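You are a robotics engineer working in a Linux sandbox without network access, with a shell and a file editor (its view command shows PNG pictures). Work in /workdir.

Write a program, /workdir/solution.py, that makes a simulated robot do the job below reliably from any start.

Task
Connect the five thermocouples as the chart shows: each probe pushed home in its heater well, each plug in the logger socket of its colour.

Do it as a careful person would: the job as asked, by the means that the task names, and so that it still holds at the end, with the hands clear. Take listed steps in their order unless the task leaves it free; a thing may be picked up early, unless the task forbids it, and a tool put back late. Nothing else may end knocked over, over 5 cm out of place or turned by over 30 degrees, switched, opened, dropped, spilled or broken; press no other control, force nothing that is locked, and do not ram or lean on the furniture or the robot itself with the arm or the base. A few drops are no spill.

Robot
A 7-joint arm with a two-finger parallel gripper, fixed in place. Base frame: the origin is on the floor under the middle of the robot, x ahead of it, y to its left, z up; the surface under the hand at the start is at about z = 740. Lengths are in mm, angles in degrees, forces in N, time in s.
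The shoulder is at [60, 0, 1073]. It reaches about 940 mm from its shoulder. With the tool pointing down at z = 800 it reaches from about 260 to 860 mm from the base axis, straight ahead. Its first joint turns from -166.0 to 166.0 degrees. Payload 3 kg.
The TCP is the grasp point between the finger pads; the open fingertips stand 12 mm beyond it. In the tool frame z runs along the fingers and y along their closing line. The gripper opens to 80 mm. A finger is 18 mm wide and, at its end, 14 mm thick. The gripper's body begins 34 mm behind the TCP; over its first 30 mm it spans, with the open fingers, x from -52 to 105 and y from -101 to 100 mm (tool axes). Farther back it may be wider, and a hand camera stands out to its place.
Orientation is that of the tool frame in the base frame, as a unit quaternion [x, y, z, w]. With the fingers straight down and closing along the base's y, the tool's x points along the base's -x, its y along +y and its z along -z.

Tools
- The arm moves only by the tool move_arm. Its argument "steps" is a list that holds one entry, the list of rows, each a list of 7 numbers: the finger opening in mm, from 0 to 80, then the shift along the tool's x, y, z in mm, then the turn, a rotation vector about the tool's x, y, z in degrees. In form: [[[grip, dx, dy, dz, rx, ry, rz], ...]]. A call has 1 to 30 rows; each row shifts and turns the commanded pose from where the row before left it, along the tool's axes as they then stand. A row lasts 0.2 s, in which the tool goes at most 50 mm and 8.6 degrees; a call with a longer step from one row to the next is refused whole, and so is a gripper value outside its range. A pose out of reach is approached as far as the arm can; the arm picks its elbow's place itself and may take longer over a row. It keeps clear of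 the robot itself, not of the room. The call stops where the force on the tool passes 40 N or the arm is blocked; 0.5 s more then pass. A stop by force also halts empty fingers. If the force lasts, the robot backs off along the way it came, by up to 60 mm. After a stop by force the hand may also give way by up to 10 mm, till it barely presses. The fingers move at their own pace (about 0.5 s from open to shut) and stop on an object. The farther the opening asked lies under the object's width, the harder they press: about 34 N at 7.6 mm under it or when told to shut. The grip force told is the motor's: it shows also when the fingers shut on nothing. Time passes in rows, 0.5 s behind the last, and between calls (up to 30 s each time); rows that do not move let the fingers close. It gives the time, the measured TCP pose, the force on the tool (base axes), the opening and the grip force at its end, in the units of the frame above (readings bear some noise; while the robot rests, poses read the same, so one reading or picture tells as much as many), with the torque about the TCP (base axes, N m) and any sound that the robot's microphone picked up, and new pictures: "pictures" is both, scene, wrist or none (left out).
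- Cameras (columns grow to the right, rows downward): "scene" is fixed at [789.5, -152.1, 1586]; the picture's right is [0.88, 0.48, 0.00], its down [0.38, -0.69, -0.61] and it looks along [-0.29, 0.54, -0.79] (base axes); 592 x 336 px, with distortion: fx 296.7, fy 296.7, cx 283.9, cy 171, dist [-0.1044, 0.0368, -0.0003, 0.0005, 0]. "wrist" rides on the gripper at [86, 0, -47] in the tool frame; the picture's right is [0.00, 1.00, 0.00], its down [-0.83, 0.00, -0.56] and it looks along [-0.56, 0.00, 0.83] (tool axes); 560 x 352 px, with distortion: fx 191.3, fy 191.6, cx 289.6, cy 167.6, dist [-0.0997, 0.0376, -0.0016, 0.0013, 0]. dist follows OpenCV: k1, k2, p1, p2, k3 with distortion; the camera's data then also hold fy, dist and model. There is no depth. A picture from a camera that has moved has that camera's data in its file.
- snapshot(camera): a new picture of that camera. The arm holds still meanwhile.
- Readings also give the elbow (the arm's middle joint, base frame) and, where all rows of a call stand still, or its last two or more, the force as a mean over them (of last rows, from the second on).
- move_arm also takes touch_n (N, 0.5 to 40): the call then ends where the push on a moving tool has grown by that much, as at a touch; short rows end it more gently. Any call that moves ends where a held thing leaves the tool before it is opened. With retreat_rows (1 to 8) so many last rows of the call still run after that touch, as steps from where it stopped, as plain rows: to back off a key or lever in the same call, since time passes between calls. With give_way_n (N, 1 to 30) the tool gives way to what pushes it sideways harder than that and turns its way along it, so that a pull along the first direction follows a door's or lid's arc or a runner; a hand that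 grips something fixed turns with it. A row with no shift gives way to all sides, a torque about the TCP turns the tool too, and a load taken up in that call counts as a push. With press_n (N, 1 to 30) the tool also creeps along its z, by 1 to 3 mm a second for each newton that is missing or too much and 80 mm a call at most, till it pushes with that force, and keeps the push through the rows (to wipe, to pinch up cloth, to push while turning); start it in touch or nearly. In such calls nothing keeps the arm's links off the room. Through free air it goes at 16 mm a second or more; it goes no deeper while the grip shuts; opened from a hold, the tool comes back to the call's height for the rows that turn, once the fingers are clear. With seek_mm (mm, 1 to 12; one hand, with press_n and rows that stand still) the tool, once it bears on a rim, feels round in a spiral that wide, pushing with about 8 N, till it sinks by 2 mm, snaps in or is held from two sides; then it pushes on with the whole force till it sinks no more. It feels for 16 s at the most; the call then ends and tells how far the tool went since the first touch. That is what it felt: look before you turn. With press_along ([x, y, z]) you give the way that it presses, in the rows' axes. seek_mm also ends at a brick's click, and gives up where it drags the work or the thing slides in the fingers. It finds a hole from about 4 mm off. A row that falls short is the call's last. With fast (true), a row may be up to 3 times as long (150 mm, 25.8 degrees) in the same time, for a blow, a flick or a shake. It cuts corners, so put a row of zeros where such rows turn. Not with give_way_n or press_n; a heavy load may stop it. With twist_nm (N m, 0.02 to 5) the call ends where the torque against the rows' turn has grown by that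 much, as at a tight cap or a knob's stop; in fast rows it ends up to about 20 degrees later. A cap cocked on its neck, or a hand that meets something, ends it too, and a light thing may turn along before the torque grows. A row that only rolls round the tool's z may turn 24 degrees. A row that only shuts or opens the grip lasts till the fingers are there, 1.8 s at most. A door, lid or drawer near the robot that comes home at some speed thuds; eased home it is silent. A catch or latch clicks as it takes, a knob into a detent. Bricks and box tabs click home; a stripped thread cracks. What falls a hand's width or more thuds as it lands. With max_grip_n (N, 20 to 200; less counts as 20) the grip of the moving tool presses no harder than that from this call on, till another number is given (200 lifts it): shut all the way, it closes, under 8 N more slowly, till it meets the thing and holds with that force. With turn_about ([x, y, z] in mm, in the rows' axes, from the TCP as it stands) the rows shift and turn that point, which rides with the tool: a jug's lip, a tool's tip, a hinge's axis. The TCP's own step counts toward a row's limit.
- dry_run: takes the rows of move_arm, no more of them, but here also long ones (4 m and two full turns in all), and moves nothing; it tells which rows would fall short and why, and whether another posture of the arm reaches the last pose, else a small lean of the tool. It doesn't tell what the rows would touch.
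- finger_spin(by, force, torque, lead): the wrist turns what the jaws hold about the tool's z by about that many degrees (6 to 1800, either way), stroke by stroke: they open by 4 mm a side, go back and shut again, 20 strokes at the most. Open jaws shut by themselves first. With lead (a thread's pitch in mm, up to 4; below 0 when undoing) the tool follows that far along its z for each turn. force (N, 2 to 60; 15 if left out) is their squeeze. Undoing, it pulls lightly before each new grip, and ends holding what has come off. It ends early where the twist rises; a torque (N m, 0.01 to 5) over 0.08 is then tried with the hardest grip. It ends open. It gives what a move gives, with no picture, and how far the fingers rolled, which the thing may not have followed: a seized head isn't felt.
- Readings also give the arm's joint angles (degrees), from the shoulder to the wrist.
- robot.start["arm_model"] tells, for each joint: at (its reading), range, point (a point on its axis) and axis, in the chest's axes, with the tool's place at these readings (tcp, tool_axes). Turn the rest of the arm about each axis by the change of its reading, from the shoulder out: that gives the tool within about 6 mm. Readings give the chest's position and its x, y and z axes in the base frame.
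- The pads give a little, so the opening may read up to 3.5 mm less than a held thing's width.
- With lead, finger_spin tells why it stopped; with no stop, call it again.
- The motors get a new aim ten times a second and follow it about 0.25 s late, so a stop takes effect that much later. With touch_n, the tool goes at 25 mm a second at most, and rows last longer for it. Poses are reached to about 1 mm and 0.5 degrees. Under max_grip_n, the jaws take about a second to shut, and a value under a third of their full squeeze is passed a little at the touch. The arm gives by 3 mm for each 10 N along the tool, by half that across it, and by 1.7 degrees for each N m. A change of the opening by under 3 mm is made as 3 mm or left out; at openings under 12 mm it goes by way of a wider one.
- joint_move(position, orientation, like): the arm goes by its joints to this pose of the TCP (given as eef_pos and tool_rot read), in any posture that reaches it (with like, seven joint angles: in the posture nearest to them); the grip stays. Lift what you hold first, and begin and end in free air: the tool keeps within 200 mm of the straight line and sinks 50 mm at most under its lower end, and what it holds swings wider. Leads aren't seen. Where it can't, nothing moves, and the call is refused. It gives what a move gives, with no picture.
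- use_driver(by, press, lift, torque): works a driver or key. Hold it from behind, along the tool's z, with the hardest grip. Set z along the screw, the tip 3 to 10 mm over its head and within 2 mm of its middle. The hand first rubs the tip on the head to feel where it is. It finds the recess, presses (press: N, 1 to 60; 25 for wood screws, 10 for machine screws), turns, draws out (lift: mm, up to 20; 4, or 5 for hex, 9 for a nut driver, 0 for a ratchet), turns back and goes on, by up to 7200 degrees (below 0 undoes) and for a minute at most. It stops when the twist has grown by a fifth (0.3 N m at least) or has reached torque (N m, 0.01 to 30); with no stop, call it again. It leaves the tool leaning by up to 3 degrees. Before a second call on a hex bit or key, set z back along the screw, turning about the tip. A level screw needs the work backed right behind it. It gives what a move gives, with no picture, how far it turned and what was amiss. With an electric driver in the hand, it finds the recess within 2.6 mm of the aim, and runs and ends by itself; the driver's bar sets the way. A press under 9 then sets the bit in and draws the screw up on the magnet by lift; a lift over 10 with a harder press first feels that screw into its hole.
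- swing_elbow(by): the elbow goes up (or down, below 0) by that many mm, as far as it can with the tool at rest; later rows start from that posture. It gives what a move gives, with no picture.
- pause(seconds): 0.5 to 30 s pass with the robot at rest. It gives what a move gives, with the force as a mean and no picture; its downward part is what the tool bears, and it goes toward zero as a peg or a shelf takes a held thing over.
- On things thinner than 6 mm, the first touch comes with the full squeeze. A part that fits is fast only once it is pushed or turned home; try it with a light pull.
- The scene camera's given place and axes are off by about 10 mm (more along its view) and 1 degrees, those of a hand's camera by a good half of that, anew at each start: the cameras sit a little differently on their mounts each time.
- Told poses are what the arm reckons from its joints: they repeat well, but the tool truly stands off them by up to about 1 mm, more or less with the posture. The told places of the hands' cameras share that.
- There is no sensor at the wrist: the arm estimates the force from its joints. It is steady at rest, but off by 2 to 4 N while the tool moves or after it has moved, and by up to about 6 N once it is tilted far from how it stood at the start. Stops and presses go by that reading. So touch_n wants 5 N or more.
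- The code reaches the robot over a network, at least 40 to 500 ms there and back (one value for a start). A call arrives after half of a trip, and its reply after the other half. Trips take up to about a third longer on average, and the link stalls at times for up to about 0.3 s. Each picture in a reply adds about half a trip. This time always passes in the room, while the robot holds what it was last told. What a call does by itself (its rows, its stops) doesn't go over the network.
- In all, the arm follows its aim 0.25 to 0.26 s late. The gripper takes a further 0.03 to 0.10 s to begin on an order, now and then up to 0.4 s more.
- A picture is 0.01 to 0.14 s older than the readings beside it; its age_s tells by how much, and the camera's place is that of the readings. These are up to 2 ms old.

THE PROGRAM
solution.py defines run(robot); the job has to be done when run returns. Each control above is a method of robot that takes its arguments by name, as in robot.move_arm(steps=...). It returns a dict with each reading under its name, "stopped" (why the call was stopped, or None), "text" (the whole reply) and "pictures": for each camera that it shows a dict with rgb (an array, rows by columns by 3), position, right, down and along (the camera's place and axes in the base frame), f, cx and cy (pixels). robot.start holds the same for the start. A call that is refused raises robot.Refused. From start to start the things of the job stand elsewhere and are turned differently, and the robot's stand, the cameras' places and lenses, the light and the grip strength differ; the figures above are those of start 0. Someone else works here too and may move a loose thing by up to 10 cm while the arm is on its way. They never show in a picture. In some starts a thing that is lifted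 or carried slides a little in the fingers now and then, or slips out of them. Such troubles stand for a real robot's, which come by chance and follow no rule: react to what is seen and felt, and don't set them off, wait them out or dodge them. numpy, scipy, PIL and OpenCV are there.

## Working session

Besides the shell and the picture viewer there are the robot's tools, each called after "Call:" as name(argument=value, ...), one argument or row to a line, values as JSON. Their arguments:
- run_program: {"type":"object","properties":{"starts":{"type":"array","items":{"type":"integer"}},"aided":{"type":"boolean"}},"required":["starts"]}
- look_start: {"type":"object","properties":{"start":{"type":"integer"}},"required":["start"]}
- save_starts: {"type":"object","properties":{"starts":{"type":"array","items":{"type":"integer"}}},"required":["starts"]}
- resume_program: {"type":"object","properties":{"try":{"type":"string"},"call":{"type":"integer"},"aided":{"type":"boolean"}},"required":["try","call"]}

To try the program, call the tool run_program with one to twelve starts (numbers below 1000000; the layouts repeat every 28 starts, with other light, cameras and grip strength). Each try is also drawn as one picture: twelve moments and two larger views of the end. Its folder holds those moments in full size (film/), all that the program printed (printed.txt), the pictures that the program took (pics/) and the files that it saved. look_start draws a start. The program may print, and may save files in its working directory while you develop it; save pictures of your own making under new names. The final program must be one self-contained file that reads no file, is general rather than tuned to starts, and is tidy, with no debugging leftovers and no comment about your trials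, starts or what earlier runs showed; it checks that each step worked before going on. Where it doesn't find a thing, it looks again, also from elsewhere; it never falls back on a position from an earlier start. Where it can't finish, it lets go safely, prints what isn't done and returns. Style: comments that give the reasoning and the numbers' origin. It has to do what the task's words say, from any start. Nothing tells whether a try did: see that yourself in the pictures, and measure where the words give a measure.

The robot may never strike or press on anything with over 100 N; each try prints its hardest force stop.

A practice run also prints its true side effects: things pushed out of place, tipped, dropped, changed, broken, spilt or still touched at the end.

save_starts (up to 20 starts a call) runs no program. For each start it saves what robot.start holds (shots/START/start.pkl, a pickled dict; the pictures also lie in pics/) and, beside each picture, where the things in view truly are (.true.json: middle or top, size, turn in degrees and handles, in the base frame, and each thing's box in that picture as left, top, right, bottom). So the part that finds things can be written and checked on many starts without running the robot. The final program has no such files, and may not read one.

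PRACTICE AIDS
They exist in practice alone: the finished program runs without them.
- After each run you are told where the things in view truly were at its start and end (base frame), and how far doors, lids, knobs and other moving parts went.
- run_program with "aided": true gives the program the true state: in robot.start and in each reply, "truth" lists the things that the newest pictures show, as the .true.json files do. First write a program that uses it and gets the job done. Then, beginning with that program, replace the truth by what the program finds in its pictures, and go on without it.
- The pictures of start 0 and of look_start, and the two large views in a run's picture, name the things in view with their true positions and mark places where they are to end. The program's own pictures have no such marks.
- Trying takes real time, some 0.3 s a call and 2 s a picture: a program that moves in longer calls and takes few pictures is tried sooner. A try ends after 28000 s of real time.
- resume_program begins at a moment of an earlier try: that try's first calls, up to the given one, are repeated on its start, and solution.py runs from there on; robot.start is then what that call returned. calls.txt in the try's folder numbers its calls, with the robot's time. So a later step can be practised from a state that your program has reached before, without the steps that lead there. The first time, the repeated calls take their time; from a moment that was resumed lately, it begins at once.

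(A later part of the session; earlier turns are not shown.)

```bash
cd /workdir; ls; wc -l src/*.py dev/*.py; cat dev/build.sh; cat dev/dbg.py; cat src/00_head.py src/10_camera.py src/20_arm.py
```

```text
dev
pics
runs
shots
solution.py
src
start0
v
   143 src/00_head.py
   109 src/10_camera.py
   110 src/20_arm.py
   270 src/30_bench.py
    88 src/35_room.py
   304 src/40_leads.py
   263 src/50_plan.py
   319 src/60_job.py
    45 dev/dbg.py
    24 dev/e1.py
    35 dev/e2.py
    35 dev/e3.py
     8 dev/ed.py
     8 dev/fin.py
    64 dev/lib0.py
    24 dev/m1.py
    54 dev/m2.py
    29 dev/m3.py
    26 dev/m4.py
    20 dev/m5.py
     8 dev/m6.py
     7 dev/main1.py
    31 dev/main2.py
    66 dev/off.py
     8 dev/pic.py
    14 dev/sheet.py
     7 dev/t1.py
    19 dev/t2.py
    14 dev/t3.py
    21 dev/t4.py
    14 dev/t5.py
    21 dev/t6.py
    10 dev/t7.py
    37 dev/t8.py
     9 dev/zoom.py
  2264 total
#!/bin/sh
cd /workdir && cat src/*.py $@ dev/dbg.py > solution.py && python3 -m py_compile solution.py && rm -rf __pycache__


# ---- development wrapper: records every call
import pickle as _pk, time as _tm, traceback as _tb
class _Rec:
    def __init__(s, robot):
        s._r = robot; s.start = robot.start; s.Refused = robot.Refused; s.log = [('start', {}, robot.start)]; s.t0 = _tm.time()
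    def __getattr__(s, name):
        f = getattr(s._r, name)
        def call(**kw):
            t = _tm.time(); rep = f(**kw); s.log.append((name, kw, rep)); n = len(s.log) - 1
            o = {k: v for k, v in kw.items() if k != 'steps' and v != 'none'}
            if name == 'dry_run': s.lines.append('%d dry %s' % (n, rep['text'][:150]))
            elif 'eef_pos' in rep:
                s.lines.append('%d %s n=%d %s t=%.1f real=%.0f p=%s F=%s w=%.1f q=%s %s %s' % (n, name, len(kw.get('steps', [[]])[0]), o, rep['clock'], _tm.time() - s.t0, rep['eef_pos'], rep['wrist_force'], rep['gripper_width'], [int(q) for q in rep['joint angles']], rep.get('heard') or '', (rep['stopped'] or '')[:70]))
            return rep
        return call
    lines = []
_print = print
def print(*a):
    _Rec.lines.append('>> ' + ' '.join(str(x) for x in a))
debug = print
PICTURES = "both"
def truly(arm, part, held=False):
    """offset of the true part from this one, in its axes"""
    T = [t for t in (arm.reply.get('truth') or []) if part.shape.name in t['name']]
    if not T: return ''
    if held: part = Part(part.colour, part.shape, arm.pose @ part.pose)
    mid = part.pose.at((part.shape.nose - RELIEF) / 2, 0, 0)
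    t = min(T, key=lambda t: np.linalg.norm(t['centre'] - mid))
    return 'T%s y%s t%s' % (((t['centre'] - mid) @ part.pose.R).round().astype(int), t.get('yaw'), t.get('tilt'))
_run = run
def run(robot):
    rec = _Rec(robot)
    try:
        _run(rec)
    except Exception:
        _Rec.lines.append(_tb.format_exc()); _print('CRASH', _tb.format_exc()[-300:])
    finally:
        for _, _, rep in rec.log:
            for p in (rep.get('pictures') or {}).values():
                if 'rgb' in p: p['png'] = cv2.imencode('.png', p.pop('rgb'))[1]
        _pk.dump(rec.log, open('log.pkl', 'wb'))
        open('trace.txt', 'w').write('\n'.join(_Rec.lines) + '\n')
        _print((['']+[l for l in _Rec.lines if l.startswith('>>')])[-1][:200], 'real %.0f' % (_tm.time() - rec.t0))
"""Connect five thermocouples: plugs into the logger, probes into the heater.

Lengths are in mm, angles in degrees, forces in N.
"""
import itertools

import cv2
import numpy as np
from scipy.optimize import least_squares, linear_sum_assignment
from scipy.spatial import cKDTree
from scipy.spatial.transform import Rotation

UP = np.array([0.0, 0.0, 1.0])

# From the robot's description.
TABLE_Z = 740.0
SHOULDER = np.array([60.0, 0.0, 1073.0])
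CAMERA_IN_TOOL = np.array([86.0, 0.0, -47.0])
FINGER_TIP = 12.0          # the fingertips stand this far beyond the TCP
FINGER_HALF_WIDTH = 9.0

# Sizes of the equipment, triangulated from hand-camera pictures.
LOGGER_SIZE = (77.0, 256.0, 58.0)      # depth, width, height
SOCKET_PITCH, SOCKET_HEIGHT, PIN_GAP = 47.0, 36.0, 11.1
WELL_PITCH, WELL_HEIGHT = 42.0, 88.3
WELLS_BEHIND_FACE = 136.0              # only centres the search for the wells
TABLE_EDGE = -180.0                    # the bench top ends this far before the logger
CHART_TILT = 28.0
CHART_ROWS = 211.0 - 39.5 * np.arange(5)          # up the board from its foot
CHART_LEAD, CHART_DIGIT, CHART_SOCKET = -143.0, -25.0, 119.0   # columns

# Hues of the lead colours once the grey bench is made neutral.
HUES = {"yellow": 48.0, "orange": 23.0, "blue": 214.0, "purple": 271.0}
HUE_RANGES = {"yellow": 13.0, "orange": 13.0, "blue": 17.0, "purple": 28.0}
SATURATIONS = {"yellow": 0.55, "orange": 0.55, "blue": 0.48, "purple": 0.36}
COLOURS = ("black",) + tuple(HUES)
MIN_MATCH = 0.5            # true outlines score 0.5 to 0.9
MIN_IMPRINT = 0.62         # a plug's print, read the right way round, scores more


class Trouble(Exception):
    """A step did not work; the caller looks again and tries another way."""


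# ---------------------------------------------------------------- geometry

def unit(v):
    return np.asarray(v, float) / (np.linalg.norm(v) + 1e-12)


def level(azimuth):
    """Horizontal unit vector."""
    a = np.radians(azimuth)
    return np.array([np.cos(a), np.sin(a), 0.0])


def azimuth_of(v):
    return float(np.degrees(np.arctan2(v[1], v[0])))


def wrap(angle):
    return (angle + 180.0) % 360.0 - 180.0


def turn(rotation_vector):
    return Rotation.from_rotvec(np.radians(rotation_vector)).as_matrix()


def turn_vector(matrix):
    return np.degrees(Rotation.from_matrix(matrix).as_rotvec())


def angle_between(a, b):
    return float(np.degrees(np.arccos(np.clip(unit(a) @ unit(b), -1, 1))))


def span(low, high, step):
    """Evenly spaced values from low to high, at most step apart."""
    return np.linspace(low, high, int(np.ceil(abs(high - low) / step - 1e-9)) + 1)


class Pose:
    """A frame: origin p, and its axes as the columns of R."""

    def __init__(self, p, R):
        self.p, self.R = np.array(p, float), np.array(R, float)

    def __matmul__(self, other):
        return Pose(self.p + self.R @ other.p, self.R @ other.R)

    def inverse(self):
        return Pose(-self.R.T @ self.p, self.R.T)

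    def at(self, *local):
        return self.p + self.R @ np.array(local, float)

    def to_world(self, points):
        return np.asarray(points, float) @ self.R.T + self.p

    def to_local(self, points):
        return (np.asarray(points, float) - self.p) @ self.R

    def shifted(self, by):
        return Pose(self.p + by, self.R)

    @property
    def x(self):
        return self.R[:, 0]

    @property
    def y(self):
        return self.R[:, 1]

    @property
    def z(self):
        return self.R[:, 2]


def upright(p, azimuth):
    """A frame with z up and x along the azimuth."""
    return Pose(p, turn(UP * azimuth))


def tool_axes(heading, lean=0.0, toward=None):
    """Fingers down and the camera looking along the heading; then the
    fingers are leaned toward an azimuth (the heading if none is given)."""
    toward = heading if toward is None else toward
    down = turn(UP * heading) @ np.diag([-1.0, 1.0, -1.0])
    return turn(level(toward - 90.0) * lean) @ down


def heading_and_lean(R):
    """Inverse of tool_axes; the lean comes as a rotation vector."""
    lean = unit(np.cross(-UP, R[:, 2])) * angle_between(-UP, R[:, 2])
    return azimuth_of(-(turn(-lean) @ R)[:, 0]), lean


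def camera_pose(eye, heading, lean=0.0, toward=None):
    """The tool pose that puts the hand camera at eye."""
    R = tool_axes(heading, lean, toward)
    return Pose(eye - R @ CAMERA_IN_TOOL, R)


# ---------------------------------------------------------------- pictures

class View:
    """A picture with its camera. mount corrects the told camera pose."""

    def __init__(self, picture, mount=None, tool=None, opening=80.0):
        self.rgb = np.asarray(picture["rgb"], np.float32)
        axes = np.array([picture[k] for k in ("right", "down", "along")], float).T
        left, _, right = np.linalg.svd(axes)
        self.told = Pose(picture["position"], left @ right)
        self.pose = self.told if mount is None else self.told @ mount
        self.focal = np.array([picture["f"], picture.get("fy", picture["f"])], float)
        self.centre = np.array([picture["cx"], picture["cy"]], float)
        self.dist = np.array(picture.get("dist", np.zeros(5)), float)
        self.tool, self.opening = tool, opening

    def normalised(self, points):
        """Pinhole coordinates; points behind the camera land far outside."""
        c = self.pose.to_local(points)
        n = np.clip(c[..., :2] / np.maximum(c[..., 2:], 1e-3), -4, 4)
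        return np.where(c[..., 2:] > 1e-3, n, 4.0)

    def distorted(self, n):
        k1, k2, p1, p2, k3 = self.dist
        x, y = n[..., 0], n[..., 1]
        r2 = x * x + y * y
        radial = 1 + r2 * (k1 + r2 * (k2 + r2 * k3))
        bent = np.stack([x * radial + 2 * p1 * x * y + p2 * (r2 + 2 * x * x),
                         y * radial + 2 * p2 * x * y + p1 * (r2 + 2 * y * y)], -1)
        return bent * self.focal + self.centre

    def pixels(self, points):
        return self.distorted(self.normalised(points))

    def sample(self, pixels, image=None):
        """Picture values at pixel positions of any shape; 0 off the picture."""
        image = self.rgb if image is None else image
        flat = np.clip(pixels, -9, 9999).reshape(-1, 2).astype(np.float32)
        count = len(flat)
        # remap takes maps of under 32767 columns, hence the folding.
        folded = np.resize(flat, (count // 512 + 1, 512, 2))
        values = cv2.remap(image, folded, None, cv2.INTER_LINEAR)
        tail = image.shape[2:]
        return values.reshape((-1,) + tail)[:count].reshape(pixels.shape[:-1] + tail)

    def at(self, points, image=None):
        return self.sample(self.pixels(points), image)


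def grid(origin, across, down, xs, ys):
    """Points of a plane, laid out as a picture of len(ys) rows."""
    return origin + xs[None, :, None] * across + ys[:, None, None] * down


def hue_and_chroma(rgb):
    """Hue, and the spread of the channels. Mixing with grey keeps the hue."""
    flat = np.ascontiguousarray(rgb, np.float32).reshape(-1, 1, 3)
    hue = cv2.cvtColor(flat, cv2.COLOR_RGB2HSV)[..., 0].reshape(rgb.shape[:-1])
    return hue, rgb.max(-1) - rgb.min(-1)


def name_colours(patches):
    """Names five white-balanced patches, each colour used once."""
    hue, chroma = hue_and_chroma(np.asarray(patches))
    strength = np.clip(chroma / 0.2, 0, 1)
    cost = np.stack([strength] + [1 - strength + np.abs(wrap(hue - h)) / 60
                                  for h in HUES.values()], 1)
    rows, columns = linear_sum_assignment(cost ** 2)
    if cost[rows, columns].max() > 0.8:
        raise Trouble("the five colours cannot be told apart")
    return [COLOURS[c] for c in columns]


def lettering(strokes, size, scale, thickness):
    """A template of white strokes, given from its middle, blurred as by the camera."""
    image = np.zeros(size, np.float32)
    middle = np.array(size[::-1]) // 2
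    cv2.polylines(image, [np.int32(np.multiply(s, scale) + middle) for s in strokes], False, 1, thickness)
    return cv2.GaussianBlur(image, (0, 0), 1.5)


def best_match(image, template):
    """Normalised correlation: best score and where the template's middle lies."""
    scores = cv2.matchTemplate(np.float32(image), np.float32(template), cv2.TM_CCOEFF_NORMED)
    _, score, _, (column, row) = cv2.minMaxLoc(np.nan_to_num(scores))
    return score, (row + template.shape[0] // 2, column + template.shape[1] // 2)


def find_hole(view, guess, across, down, radius, reach):
    """Middle of a dark round hole near guess on a plane, or None."""
    step = 0.25
    xs = span(-reach - radius - 2, reach + radius + 2, step)
    x, y = np.meshgrid(xs, xs)
    bright = view.at(grid(guess, across, down, xs, xs)).max(-1)
    blob = (cv2.GaussianBlur(bright, (0, 0), 0.6 * radius / step)
            - cv2.GaussianBlur(bright, (0, 0), radius / step))
    blob[np.hypot(x, y) > reach] = 0
    cx, cy = x.flat[blob.argmin()], y.flat[blob.argmin()]
    for _ in range(4):
        r = np.hypot(x - cx, y - cy)
        ground = np.median(bright[(r > radius + 1) & (r < radius + 2)])
        core = bright[r < 1.2].mean()
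        if core >= 0.8 * ground:
            return None
        weight = np.clip(0.75 * ground + 0.25 * core - bright, 0, None) * (r < radius + 1.5)
        cx, cy = (weight * x).sum() / weight.sum(), (weight * y).sum() / weight.sum()
    return guess + cx * across + cy * down


# ---------------------------------------------------------------- the arm

def along_path(start, path, step, swing):
    """(pose, heading) from start on, at most step mm and swing degrees apart.
    A stop is a Pose, or (Pose, heading) to say which way round to turn."""
    first, heading = start
    for stop in path:
        goal, wound = stop if isinstance(stop, tuple) else (stop, heading)
        (_, lean0), (facing, lean1) = heading_and_lean(first.R), heading_and_lean(goal.R)
        change = wound + wrap(facing - wound) - heading
        # The 1.15 covers the coupling of lean and heading.
        angle = 1.15 * np.hypot(change, np.linalg.norm(lean1 - lean0))
        count = int(np.ceil(max(np.linalg.norm(goal.p - first.p) / step, angle / swing) - 1e-6))
        for t in np.arange(1, count + 1) / max(count, 1):
            yield (Pose(first.p + t * (goal.p - first.p),
                        turn(lean0 + t * (lean1 - lean0)) @ tool_axes(heading + t * change)),
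                   heading + t * change)
        first, heading = goal, heading + change


class Arm:
    """Moves along paths of poses and keeps the latest readings."""

    def __init__(self, robot):
        self.robot = robot
        self.mount = Pose(np.zeros(3), np.eye(3))
        self.grip = float(np.clip(robot.start["gripper_width"], 0, 80))
        self.heading = 0.0
        self.heard = ""
        self.take(robot.start)
        # The last joint reads 0 when the camera looks away from the shoulder.
        turned = azimuth_of(self.pose.p - SHOULDER) - self.joints[6]
        self.heading = turned + wrap(self.heading - turned)

    def take(self, reply):
        self.reply = reply
        self.pose = Pose(reply["eef_pos"], Rotation.from_quat(reply["tool_rot"]).as_matrix())
        self.force = np.array(reply["wrist_force"], float)
        self.opening = float(reply["gripper_width"])
        self.joints = np.array(reply["joint angles"], float)
        # The heading is not wrapped: it tells which way round the wrist is wound.
        self.heading += wrap(heading_and_lean(self.pose.R)[0] - self.heading)
        self.heard += str(reply.get("heard") or "")

    @property
    def here(self):
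        return self.pose, self.heading

    def rows(self, path, step, swing):
        poses = [self.pose] + [pose for pose, _ in along_path(self.here, path, step, swing)]
        steps = [a.inverse() @ b for a, b in zip(poses, poses[1:])]
        return [[float(self.grip)] + s.p.tolist() + turn_vector(s.R).tolist() for s in steps]

    def move(self, *path, step=45.0, swing=8.4, settle=0, pictures="none", **options):
        """Follows the path; returns why it was stopped, or None."""
        rows = self.rows(path, step, swing)
        rows += [[float(self.grip)] + [0.0] * 6] * max(settle, not rows)
        # 20 rows turn by under 180 degrees, so take() can follow the winding.
        size = 20 if np.abs(np.array(rows)[:, 4:]).sum() > 150 else 30
        for first in range(0, len(rows), size):
            last = first + size >= len(rows)
            self.take(self.robot.move_arm(steps=[rows[first:first + size]],
                                          pictures=pictures if last else "none", **options))
            if self.reply["stopped"]:
                break
        return self.reply["stopped"]

    def can_follow(self, *path):
        for coarse in (1, 2, 3, 5, 9):
            rows = self.rows(path, 50.0 * coarse, 8.4 * coarse)
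            if len(rows) <= 30:
                break
        try:
            reply = self.robot.dry_run(steps=[rows])
        except self.robot.Refused:
            return False
        return "row" not in str(reply.get("would fall short") or "")

    def repose(self, pose, heading, roll=0.0):
        """Rows let the elbow drift sideways, till the joints run into their
        limits. This goes to a pose with the elbow up and the forearm rolled
        about as asked; it needs free air. False if the arm cannot."""
        outward = azimuth_of(pose.p - SHOULDER)
        try:
            self.take(self.robot.joint_move(
                position=pose.p.tolist(), orientation=Rotation.from_matrix(pose.R).as_quat().tolist(),
                like=[outward, 15.0, 0.0, 120.0, float(roll), 40.0, float(outward - heading - roll)]))
        except self.robot.Refused:
            return False
        self.heading = heading + wrap(self.heading - heading)
        return True

    def set_grip(self, opening, **options):
        self.grip = float(opening)
        self.move(settle=1, **options)

    def look(self, *path):
        """A hand-camera view at the path's end. Two still rows let the arm
        come to rest, as a picture is older than the pose told with it."""
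        if self.move(*path, settle=2, pictures="wrist"):
            raise Trouble("the hand met something on its way to a viewpoint")
        return self.view()

    def view(self):
        picture = (self.reply.get("pictures") or {}).get("wrist")
        if picture is None:
            picture = self.robot.snapshot(camera="wrist")["pictures"]["wrist"]
        return View(picture, self.mount, self.pose, self.opening)
```

```bash
cd /workdir; cat src/50_plan.py
```

```text
# ---------------------------------------------------------------- planning

HOVER = 55.0          # the last look is taken from this far above a grasp
PROBE_LEAN = 45.0
TOW_HEIGHT = 8.0      # fingers that draw a cable pass over other cables


class Grasp:
    def __init__(self, pose, opening):
        self.pose, self.opening = pose, opening

    def raised(self, by):
        return self.pose.shifted(UP * by), winding(self.pose)


def as_held(part, tool):
    """A part with its pose in the tool frame, once the closing pads have
    centred it and squared it up."""
    lying = tool.inverse() @ part.pose
    along = unit(lying.x * [1, 0, 1])
    across = np.array([0, 1.0 if part.shape is PROBE else np.sign(lying.y[1]), 0])
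    return Part(part.colour, part.shape,
                Pose(lying.p * [1, 0, 1], np.stack([along, across, np.cross(along, across)], 1)))


def fingertips_at(point, axes, height):
    """The tool pose whose lowest fingertip edge is at this height over point."""
    drop = FINGER_TIP * abs(axes[2, 2]) + FINGER_HALF_WIDTH * abs(axes[2, 0])
    ahead = axes[:, 2] * [1, 1, 0] * FINGER_TIP / 2
    return Pose(point * [1, 1, 0] - ahead + UP * (height + drop), axes)


def underside(part):
    """Height of what a part lies on, not counting a cable or two under it."""
    height = part.pose.p[2] - part.shape.half[2]
    for floor in TABLE_Z + np.array([0.0, LOGGER_SIZE[2], WELL_HEIGHT]):
        if abs(height - floor) < 8:
            return floor
    return max(height, TABLE_Z)


def working_grasps(part):
    """Grasps from which a part can go straight into its seat, best first.

    A plug is taken across its width with the camera behind it. A probe has to
    be tipped upright, and the hand fits neither flat on the table nor flat
    over the logger: so it leans half of the way when it takes the probe, and
    the other half at the well. The camera is then on the tip's side."""
    azimuth, floor = azimuth_of(part.pose.x), underside(part)
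    if part.shape is PLUG:
        # At 5 mm up the fingers pass over cables that lie beside the plug.
        for lean, gap, opening in itertools.product((0, 20), (1.5, 5.0), (39, 33)):
            yield Grasp(fingertips_at(part.pose.at(-1, 0, 0), tool_axes(azimuth, lean), floor + gap), opening)
    else:
        for skew, opening in itertools.product((0, 8, -8), (28, 22)):
            axes = tool_axes(azimuth + skew + 180, PROBE_LEAN, azimuth + skew)
            yield Grasp(fingertips_at(part.pose.p, axes, floor + 0.8), opening + abs(skew) / 4)


def moving_grasps(part):
    """Grasps that are good enough to put a part somewhere else."""
    outward = azimuth_of(part.pose.p - SHOULDER)
    for gap, skew, lean, back in itertools.product((1.0, 4.0), (0, 15, -15, 30, -30), (0, 25), (0, 180)):
        heading = azimuth_of(part.pose.x) + skew + back
        toward = heading if abs(wrap(heading - outward)) < 90 else heading + 180
        yield Grasp(fingertips_at(part.pose.p, tool_axes(heading, lean, toward), underside(part) + gap),
                    2 * part.shape.half[1] + 10 + abs(skew) / 2.2)


def towed(chain, pulls):
    """Where a chain of points ends up when its first point is drawn by each
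    of the pulls: every link trails after the one before it."""
    links = np.linalg.norm(np.diff(chain, axis=0), axis=1)
    points, history = np.repeat(chain[None], len(pulls), 0), []
    for _ in range(40):
        points[:, 0] += pulls / 40
        for k, length in enumerate(links):
            behind = points[:, k + 1] - points[:, k]
            stretch = np.maximum(np.linalg.norm(behind, axis=1, keepdims=True) / length, 1)
            points[:, k + 1] = points[:, k] + behind / stretch
        history.append(points[:, -1].copy())
    return points, np.stack(history, 1)


class Room:
    """What the hand has to keep clear of, and the plans that follow from it."""

    def __init__(self, bench):
        self.bench = bench
        self.fixed = list(fixtures(bench).values())
        self.loose, self.seated = {}, {}       # Parts by (colour, shape)

    def seat(self, colour, shape):
        """The part as it sits when it is home."""
        if shape is PLUG:
            logger, middle = self.bench.logger, SOCKET_HOLES[self.bench.socket_of[colour]].mean(0)
            pose = Pose(logger.to_world(middle) - logger.x * shape.half[0], logger.R)
        else:
            heater, well = self.bench.heater, WELLS[self.bench.well_of[colour]]
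            pose = Pose(heater.to_world(well) + UP * shape.half[0], heater.R @ turn([0, 90, 0]))
        return Part(colour, shape, pose)

    def solids(self, but=None):
        parts = {**self.loose, **self.seated}
        return self.fixed + [part.box() for key, part in parts.items()
                             if but is None or key != (but.colour, but.shape)]

    def fits(self, pose, opening, solids, margin=6.0, finger_margin=1.0, load=()):
        body = pose.to_world(HAND_POINTS)
        fingers = pose.to_world(np.concatenate([finger_points(opening), np.reshape(load, (-1, 3))]))
        return body[:, 2].min() > TABLE_Z + 5 and all(
            box.distance(pose.p) > 300 or (box.distance(fingers).min() > finger_margin
                                           and box.distance(body).min() > margin) for box in solids)

    def allows(self, grasp, solids, spare=0.0):
        return (in_reach(grasp.pose) and winding(grasp.pose) is not None
                and self.fits(grasp.pose, grasp.opening, solids, 6 + spare, 1 + spare / 2))

    def uncluttered(self, grasp, scene, colour, half_width, body=None):
        """True if the fingers would catch nothing besides what they go for."""
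        pose = grasp.pose
        tips = pose.to_world([[-FINGER_HALF_WIDTH, 0, FINGER_TIP], [FINGER_HALF_WIDTH, 0, FINGER_TIP]])
        lowest = tips[:, 2].min()
        middle = tips[tips[:, 2] < lowest + 4].mean(0)
        along = unit(np.cross(pose.y, UP))
        ys = span(-grasp.opening / 2 - 14, grasp.opening / 2 + 14, 1.5)
        floor = grid(middle * [1, 1, 0] + UP * max(lowest - 3, TABLE_Z + CABLE_RADIUS),
                     pose.y, along, ys, span(-11, 11, 1.5))
        others = [name for name in COLOURS if name != colour]
        checks = [(name, floor[:, abs(ys) < half_width - 2.5] + UP * 13) for name in others if name != "black"]
        if not 3.9 < lowest - TABLE_Z < 9:
            # A part's own shadow and side reach some 4 mm beyond it.
            checks += [(name, floor[:, abs(ys) > half_width + (4.5 if name in (colour, "black") else 0)])
                       for name in COLOURS]
        return all((scene.looks(name, points, beside=body if name == colour else None) > 0.33).sum() < 4
                   for name, points in checks if points.size)

    def clutter(self, scene, colours):
        """The points of the table that leads of these colours lie on."""
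        logger = self.bench.logger
        top = grid(logger.at(0, 0, CABLE_RADIUS), logger.x, logger.y,
                   span(TABLE_EDGE, 260, 2.5), span(-560, 560, 2.5))
        return np.r_[top[np.any([scene.looks(name, top) > 0.33 for name in colours], 0)], [SHOULDER]]

    def grasps(self, choices, part, scene):
        solids = self.solids(part)
        return (grasp for grasp in choices(part) if self.allows(grasp, solids)
                and self.uncluttered(grasp, scene, part.colour, part.shape.half[1], part.box()))

    def handy(self, part, solids):
        """True if a part left here can be taken even if it settles a bit off."""
        place = self.bench.logger.to_local(part.pose.p)
        nose = self.bench.logger.to_local(part.pose.at(part.shape.half[0] + part.shape.nose, 0, 0))
        return place[0] > TABLE_EDGE + 55 and nose[0] > TABLE_EDGE and all(
            self.allows(next(working_grasps(Part(part.colour, part.shape, part.pose @ upright(np.zeros(3), yaw)))),
                        solids, 10) for yaw in (0, 12, -12))

    def resting_places(self, part, scene):
        """Free places to lay a part where it is handy, the nearest first."""
        logger, solids = self.bench.logger, self.solids(part)
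        key = (part.colour, PROBE if part.shape is PLUG else PLUG)
        anchor = (self.seated.get(key) or self.loose.get(key) or part).tail
        clutter = cKDTree(self.clutter(scene, set(COLOURS) - {part.colour}))
        places = grid(logger.at(0, 0, part.shape.half[2]), logger.x, logger.y,
                      span(-120, 160, 20), span(-440, 440, 20)).reshape(-1, 3)
        choices = []
        for change in span(-180, 165, 15):
            way = level(azimuth_of(part.pose.x) + change)
            reach = np.linalg.norm(places - 60 * way - anchor, axis=1)
            gap = np.min([clutter.query(places + k * way)[0] for k in (-15, 0, 15)]
                         + [box.distance(places + k * way) for box in solids for k in (-25, 0, 40)], 0)
            # In mm of carrying: a degree of turning counts 1, a mm too near other things 10.
            carried = np.linalg.norm(places - part.pose.p, axis=1)
            cost = carried + abs(change) + 10 * np.maximum(38 - gap, 0)
            choices += [(cost[i], i, change)
                        for i in np.flatnonzero((gap > 16) & (reach < CABLE_LENGTH - 90) & (carried > 35))]
        for _, i, change in sorted(choices):
            laid = Part(part.colour, part.shape, upright(places[i], azimuth_of(part.pose.x) + change))
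            if self.handy(laid, solids):
                yield laid, change

    def pinches(self, colour, cable, seen, scene):
        """(index, grasp) for points of a traced cable, from its start on."""
        solids = self.solids()
        for i in range(3, len(cable) - 2, 2):
            point, along = cable[i], cable[i + 2] - cable[i - 2]
            if seen[i - 1:i + 2].min() < 0.25 or self.bench.logger.to_local(point)[0] < TABLE_EDGE + 8:
                continue
            for skew, back in itertools.product((0, 25, -25), (180, 0)):
                axes = tool_axes(azimuth_of(along) + back + skew)
                grasp = Grasp(fingertips_at(point, axes, max(TABLE_Z, point[2] - 9)), 15 + abs(skew) / 3)
                if self.allows(grasp, solids) and self.uncluttered(grasp, scene, colour, 2 + abs(skew) / 5):
                    yield i, grasp
                    break

    def tows(self, part, scene):
        """(grasp, pull) that draw a part by its cable, the most promising first."""
        cable, seen = scene.cable(part)
        solids, logger = self.solids(part), self.bench.logger
        pulls = np.array([length * level(azimuth_of(logger.x) + way)
                          for length in span(40, 260, 20) for way in span(15, 360, 15)])
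        busy, width = self.clutter(scene, COLOURS), part.shape.half[1]
        plans = []
        for i, grasp in list(self.pinches(part.colour, cable, seen, scene))[:16:2]:
            chain = np.r_[cable[i::-1], [part.pose.p]] * [1, 1, 0] + UP * (TABLE_Z + part.shape.half[2])
            clutter = cKDTree(busy[(cKDTree(chain).query(busy)[0] > 12) & (part.box().distance(busy) > 16)])
            ends, tracks = towed(chain, pulls)
            # In mm of pulling: what scrapes along the equipment, runs over other
            # leads or ends near them; a far pinch makes the outcome less sure.
            steps = np.linalg.norm(np.diff(tracks, axis=1, prepend=tracks[:, :1]), axis=-1)
            scrape = np.maximum(width + 3 - np.min([box.distance(tracks) for box in self.fixed], 0), 0)
            crossing = clutter.query(tracks)[0] < width
            cost = (np.linalg.norm(pulls, axis=1) + 2 * i + (steps * (0.4 * scrape + 1.5 * crossing)).sum(1)
                    + 8 * np.maximum(36 - clutter.query(ends[:, -1])[0], 0))
            for k in [k for k in np.argsort(cost) if steps[k].sum() > 45][:40]:
                laid = Part(part.colour, part.shape, upright(ends[k, -1], azimuth_of(ends[k, -1] - ends[k, -2])))
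                if logger.to_local(laid.pose.p)[0] > TABLE_EDGE + 70:
                    plans.append((cost[k] + 200 * (not self.handy(laid, solids)), len(plans), grasp, pulls[k], laid))
        for _, _, grasp, pull, laid in sorted(plans):
            if all(self.allows(Grasp(grasp.pose.shifted(UP * TOW_HEIGHT + t * pull), 4), solids)
                   for t in span(0, 1, 0.125)):
                yield grasp, pull, laid

    def route(self, start, goal, opening, held=None, via=()):
        """A path between two (pose, heading): up, across and down, as low as
        clears everything. The hand turns upright, so that the ends of its
        body cannot dip under a cable."""
        (first, facing), (last, heading) = start, goal
        solids = self.solids(held)
        load = () if held is None else held.pose.to_world(
            np.r_[held.shape.corners, [[held.shape.half[0] + held.shape.nose, 0, 0]]])
        places = np.array([first.p, *via, last.p]) * [1, 1, 0]
        covered = np.cumsum(np.r_[0, np.linalg.norm(np.diff(places, axis=0), axis=1) + 1e-3])
        headings = facing + (heading - facing) * covered / covered[-1]
        lowest = max(first.p[2], last.p[2])
        for height in span(lowest, max(lowest, TABLE_Z + 340), 15):
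            stops = places + UP * height
            if held is not None:
                # Rising at a slant keeps the cable slack.
                stops[0] += min(0.7 * (height - first.p[2]), covered[1] / 2) * unit(places[1] - places[0])
            path = [upright_stop(p, h) for p, h in zip(stops, headings)]
            if abs(heading - facing) < 25:
                path[0], path[-1] = (Pose(stops[0], first.R), facing), (Pose(stops[-1], last.R), heading)
            path.append(goal)
            if all(self.fits(p, opening, solids, *((14, 14) if p.p[2] > height - 1 else (4, 1)), load)
                   for p, _ in along_path(start, path, 20, 10)):
                return path
        raise Trouble("there is no free way for the hand")

    def delivery(self, start, held):
        """The path that brings a lifted part to just before its seat."""
        logger, seat = self.bench.logger, self.seat(held.colour, held.shape)
        before = (seat.pose @ held.pose.inverse()).shifted(-seat.pose.x * (held.shape.nose + 20))
        via = ()
        if held.shape is PLUG:
            # Round the logger's corner, so that the cable stays on the table.
            u, v, _ = logger.to_local(start[0].p)
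            via = [logger.at(min(u, -70), np.clip(v, -190, 190), 0)]
        else:
            before = before.shifted(-logger.x * 50)
        return self.route(start, (before, winding(before)), 2 * held.shape.half[1], held, via)
```

```bash
cd /workdir; cat src/60_job.py
```

```text
# ---------------------------------------------------------------- the job

MAX_TRIES = 7
SNAG_FORCE = 14.0          # well over the 6 N by which the reading drifts
# Where to try a nose: (in the plane between the pads, across it). A hole
# takes it from about 1.2 mm off.
TOUCHES = ([(0, 0), (2, 0), (-2, 0), (4, 0), (-4, 0), (6, 0), (-6, 0)]
           + list(itertools.product((1, -1), (1.7, -1.7))) + [(8, 0), (-8, 0), (10, 0), (-10, 0)])


class Job:
    def __init__(self, arm):
        self.arm = arm
        self.bench = Bench(arm)
        self.room = Room(self.bench)
        self.held = None       # the Part in the fingers, posed in the tool frame
        self.taken = None      # the Grasp that picked it up
        self.tries = dict.fromkeys(itertools.product(COLOURS, (PLUG, PROBE)), 0)

    # -- getting about

    def go(self, *path, **options):
        stopped = self.arm.move(*path, **options)
        if stopped:
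            raise Trouble("the hand was " + str(stopped))

    def route(self, goal):
        return self.room.route(self.arm.here, goal, max(self.arm.opening, self.arm.grip), self.held)

    def arrive(self, path, **options):
        """Follows a path, takes a picture and checks that the hand got there."""
        self.go(*path, settle=2, pictures=PICTURES, **options)
        miss = path[-1][0].inverse() @ self.arm.pose
        if np.linalg.norm(miss.p) > 8 or np.linalg.norm(turn_vector(miss.R)) > 4:
            raise Trouble("the arm fell short")

    # -- looking

    def sight(self):
        return Sight(self.arm.view(), self.bench)

    def views(self, eyes):
        """The scene from these camera places, of which the first is high up."""
        arm, sights = self.arm, []
        arm.grip = 80.0
        for eye in eyes:
            pose = camera_pose(eye, azimuth_of(self.bench.logger.x))
            outward = unit((pose.p - SHOULDER) * [1, 1, 0])
            distance = (pose.p - SHOULDER) @ outward
            stop = upright_stop(pose.p + outward * max(330 - distance, 0), winding(pose))
            self.go(*self.route(stop), settle=2, pictures="wrist")
            if not sights and max(abs(arm.joints[[2, 4]])) > 35:
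                arm.repose(*stop)
                arm.look()
            sights.append(self.sight())
        return Scene(sights, self.bench)

    def survey(self, centre):
        """Three views of a place, none from straight above it, where the
        ceiling light glares on the plugs. Notes the loose parts they show."""
        logger = self.bench.logger
        side = np.sign(logger.to_local(centre)[1] + 1e-6)
        scene = self.views([centre * [1, 1, 0] + logger.R @ [-back, side * out, TABLE_Z + height]
                            for back, out, height in ((190, 0, 310), (90, 70, 250), (110, -50, 250))])
        for key in itertools.product(COLOURS, (PLUG, PROBE)):
            if key not in self.room.seated:
                part, known = scene.find(*key), self.room.loose.get(key)
                if part is not None and np.linalg.norm(part.pose.p - centre) < 330:
                    part.free = scene.free_length(part)
                    self.room.loose[key] = part
                elif known is not None and np.linalg.norm(known.pose.p - centre) < 200:
                    del self.room.loose[key]
        return scene

    def locate(self, colour, shape):
        """Looks where the part was last seen, then all round the logger."""
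        key, logger = (colour, shape), self.bench.logger
        places = [logger.at(u, v, 0) for u, v in ((0, 0), (60, 280), (60, -280), (150, 440), (150, -440))]
        for _ in range(8):
            known = self.room.loose.get(key)
            if known is None and not places:
                break
            centre = known.pose.p if known else places.pop(0)
            scene = self.survey(centre)
            part = self.room.loose.get(key)
            if part is not None and np.linalg.norm(part.pose.p - centre) < 130:
                return part, scene
        raise Trouble("it is nowhere to be seen")

    # -- taking and leaving

    def can_reach(self, grasp, part=None):
        """Whether the arm really gets to a grasp, and with the part to its seat."""
        try:
            path = self.route(grasp.raised(HOVER)) + [grasp.pose]
            if part is not None:
                held = as_held(part, grasp.pose)
                path += [grasp.raised(HOVER), *self.room.delivery(grasp.raised(HOVER), held),
                         self.room.seat(part.colour, part.shape).pose @ held.pose.inverse()]
        except Trouble:
            return False
        return self.arm.can_follow(*path)

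    def hover(self, grasp):
        arm, pose = self.arm, grasp.pose
        path = self.route(grasp.raised(HOVER))
        # Fingers that point away from the robot bend the wrist back to its
        # limit, unless the forearm is rolled over first.
        away = wrap(azimuth_of(pose.z) - azimuth_of(pose.p - SHOULDER))
        if angle_between(pose.z, -UP) > 40 and abs(away) < 45 and np.linalg.norm(pose.p - SHOULDER) < 830:
            high, heading = grasp.raised(TABLE_Z + 230 - pose.p[2])
            if arm.repose(high, heading, 135 if heading < azimuth_of(pose.p - SHOULDER) else -135):
                path = [grasp.raised(HOVER)]
        arm.grip = grasp.opening
        self.arrive(path)

    def lower(self, pose, feel=False):
        """Down to a grasp, the last of the way gently. To feel for the table
        it aims 5 mm lower: the arm gives 3 mm before it senses 10 N."""
        stopped = self.arm.move(pose.shifted(UP * 16), step=15)
        if not stopped:
            stopped = self.arm.move(pose.shifted(-UP * 5 * feel), step=2.5, touch_n=9)
        if self.arm.pose.p[2] > pose.p[2] + 4.5:
            raise Trouble("the fingers did not get all the way down")
        if stopped:
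            self.arm.move(self.arm.pose.shifted(UP * 0.6))

    def take(self, part, grasp):
        """Picks a part up and lifts it."""
        arm = self.arm
        self.hover(grasp)
        # It may have been moved since the survey, so it is measured afresh.
        now = fit_part([self.sight()], part, (6, 6, 0.3, 0.01, 0.3, 10), (9, 6, 3, 2))
        shift = now.pose.p - part.pose.p
        skew = wrap(azimuth_of(now.pose.x) - azimuth_of(part.pose.x))
        debug("hover", round(now.match, 2), shift.round(1), round(skew, 1))
        if now.match < 0.4 or np.linalg.norm(shift) > 5 or abs(skew) > 8:
            raise Trouble("it is no longer where it was seen")
        self.lower(Pose(grasp.pose.p + shift * [1, 1, 0], turn(UP * skew) @ grasp.pose.R))
        arm.set_grip(0)
        self.check_grip(part.shape)
        self.held, self.taken = as_held(now, arm.pose), Grasp(arm.pose, grasp.opening)
        self.go(arm.pose.shifted(UP * HOVER), step=12, settle=2, pictures=PICTURES)
        self.check_grip(part.shape)
        debug("held", truly(arm, self.held, True))

    def check_grip(self, shape):
        # The pads give by up to 3.5 mm.
        if not -4 < self.arm.opening - 2 * shape.half[1] < 1.5:
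            raise Trouble(f"the fingers are {self.arm.opening:.1f} mm apart")

    def put_down(self, grasp):
        self.go(*self.route(grasp.raised(30)), step=20)
        self.lower(grasp.pose)
        self.let_go(grasp.opening)

    def let_go(self, opening):
        self.held = None
        self.arm.set_grip(opening)
        self.arm.move(self.arm.pose.shifted(-self.arm.pose.z * HOVER), step=12, settle=2, pictures=PICTURES)

    def recover(self):
        """Empties the hand, if possible where it took its load, and raises it."""
        arm = self.arm
        if self.held is not None and arm.opening > 1:
            try:
                return self.put_down(Grasp(self.taken.pose.shifted(UP), self.taken.opening))
            except Trouble as trouble:
                print("while laying it back:", trouble)
        self.let_go(min(arm.opening + 12, 80) if arm.grip == 0 else arm.grip)

    # -- making a part handy

    def shift(self, part, scene):
        """Lays a part down where it is handy; False if it cannot be taken."""
        grasps = [grasp for grasp in itertools.islice(self.room.grasps(moving_grasps, part, scene), 4)
                  if self.can_reach(grasp)]
        solids = self.room.solids(part)
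        for laid, change in itertools.islice(self.room.resting_places(part, scene), 25 if grasps else 0):
            for grasp in grasps:
                # The part squares up to the fingers, so their skew counts as turned already.
                skew = wrap(2 * (winding(grasp.pose) - azimuth_of(part.pose.x))) / 2
                spin = turn(UP * (change - skew))
                offset = grasp.pose.p - part.pose.p * [1, 1, 0] - UP * (underside(part) - TABLE_Z - 1)
                put = Grasp(Pose(laid.pose.p * [1, 1, 0] + spin @ offset, spin @ grasp.pose.R), grasp.opening)
                if self.room.allows(put, solids) and abs(winding(put.pose) - winding(grasp.pose)) < 185:
                    debug("shift", self.bench.logger.to_local(laid.pose.p).round(), change)
                    self.take(part, grasp)
                    self.room.loose[part.colour, part.shape] = laid
                    self.put_down(put)
                    return True
        return False

    def tow(self, part, scene):
        """Draws a part out by its cable; False if that cannot be done."""
        for grasp, pull, laid in itertools.islice(self.room.tows(part, scene), 6):
            if self.can_reach(grasp):
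                debug("tow", self.bench.logger.to_local(grasp.pose.p).round(), (pull @ self.bench.logger.R).round())
                self.hover(grasp)
                self.lower(grasp.pose, feel=True)
                self.arm.set_grip(0)
                if not 0.5 < self.arm.opening < 5:
                    raise Trouble("the fingers missed the cable")
                start = self.arm.pose.shifted(UP * TOW_HEIGHT)
                self.room.loose[part.colour, part.shape] = laid
                self.arm.move(start, start.shifted(pull), step=5, touch_n=12)
                self.let_go(grasp.opening)
                return True
        return False

    # -- seating

    def depth(self, seat):
        """How far the held part still is from home."""
        return float((seat.pose.p - (self.arm.pose @ self.held.pose).p) @ seat.pose.x)

    def enter(self, seat, home):
        """Gets the nose into its hole; returns how far off the aim that was.

        A part pivots easily between the pads, so its nose may be off in the
        plane between them, and rubbing it about would only pivot it more.
        It is set down lightly at one place after another instead."""
        arm, way, nose = self.arm, seat.pose.x, seat.shape.nose
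        for swung, sideways in TOUCHES:
            offset = swung * np.cross(home.y, way) + sideways * home.y
            arm.move(home.shifted(offset - way * (nose + 5)), step=5, touch_n=9)
            arm.move(home.shifted(offset - way * (nose + 3)), home.shifted(offset - way * 0.4 * nose),
                     step=1.5, touch_n=8)
            self.check_grip(seat.shape)
            debug("entered", swung, sideways, round(nose - self.depth(seat), 1), (arm.force @ seat.pose.R).round(1))
            if self.depth(seat) < 0.7 * nose:
                return offset
            self.go(arm.pose.shifted(-way * 4))
        raise Trouble("its hole was not found")

    def insert(self, seat):
        arm, way, nose = self.arm, seat.pose.x, seat.shape.nose
        self.arrive(self.room.delivery(arm.here, self.held), step=20, touch_n=SNAG_FORCE)
        debug("held", truly(arm, self.held, True))
        home = seat.pose @ self.held.pose.inverse()
        before = home.shifted(-way * (nose + 14))
        self.go(before, step=10, touch_n=SNAG_FORCE, pictures=PICTURES)
        arm.heard = ""
        try:
            # On the way in the hand comes back over the hole, which sets the part straight.
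            beyond = home.shifted(0.3 * self.enter(seat, home) + way * 14)
            # Push fits take up to 25 N, and the reading may be 6 N off.
            for force in (22, 35):
                arm.move(beyond, step=1.4, touch_n=force, pictures=PICTURES)
                debug("pushed", round(self.depth(seat), 1), (arm.force @ seat.pose.R).round(1), arm.heard)
                if "snap" in arm.heard:
                    return self.let_go(2 * seat.shape.half[1] + 9)
            raise Trouble("it did not snap home")
        except Trouble:
            arm.move(before, step=4)
            raise

    def next_part(self, shape):
        """The part to see to next, or None. One under another lead would drag
        that along, so it waits. Else the plugs nearest the logger go first,
        and the probes in reverse, as the last cable laid lies on top."""
        def awkwardness(key):
            part, seated = self.room.loose.get(key), list(self.room.seated)
            if part is None:
                return FREE_ENOUGH + 20 * self.tries[key]
            turn_order = (abs(self.bench.logger.to_local(part.pose.p)[1]) / 6 if shape is PLUG
                          else -12 * seated.index((key[0], PLUG)))
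            return FREE_ENOUGH - part.free + turn_order + 20 * max(self.tries[key] - 1, 0)

        return min(((colour, shape) for colour in COLOURS
                    if (colour, shape) not in self.room.seated and self.tries[colour, shape] < MAX_TRIES
                    and (shape is PLUG or (colour, PLUG) in self.room.seated)), key=awkwardness, default=None)

    def advance(self, part, scene):
        """One step with a part: seats it, or else makes it handy."""
        key = (part.colour, part.shape)
        debug("==", part.colour, part.shape.name, self.bench.logger.to_local(part.pose.p).round(), round(wrap(azimuth_of(part.pose.x) - azimuth_of(self.bench.logger.x))), round(part.match, 2), "free", part.free, truly(self.arm, part))
        # A cable across a plug's front would ride along on it.
        ready = part.shape is PROBE or (part.free > 45 and scene.imprint(part) > MIN_IMPRINT)
        for grasp in itertools.islice(self.room.grasps(working_grasps, part, scene), 4 * ready):
            if self.can_reach(grasp, part):
                seat = self.room.seat(*key)
                self.take(part, grasp)
                self.insert(seat)
                self.room.seated[key] = seat
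                del self.room.loose[key]
                return
        if not (part.shape is PROBE and self.shift(part, scene) or self.tow(part, scene)):
            raise Trouble("there is no way to take it")

    def seat_all(self, shape):
        put_off = set()
        while (key := self.next_part(shape)) is not None:
            try:
                part, scene = self.locate(*key)
                if key not in put_off and self.next_part(shape) != key and part.free < FREE_ENOUGH:
                    put_off.add(key)
                    continue
                self.advance(part, scene)
            except Trouble as trouble:
                print(f"{key[0]} {shape.name}: {trouble}")
                self.recover()
            self.tries[key] += 1
            put_off.clear()

    def run(self):
        logger = self.bench.logger
        for side in (-1, 1):
            self.survey(logger.at(60, side * 280, 0))
        # All plugs first: a connected lead hangs across the sockets beside its own.
        for shape in (PLUG, PROBE):
            self.seat_all(shape)
        self.views([logger.at(*eye) for eye in ((-130, 0, 310), (-110, 60, 210), (-110, -60, 210), (20, -60, 260), (20, 60, 260))])
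        self.views([logger.at(-150, 0, 330)])
        print("seated", len(self.room.seated))


def run(robot):
    Job(Arm(robot)).run()
```

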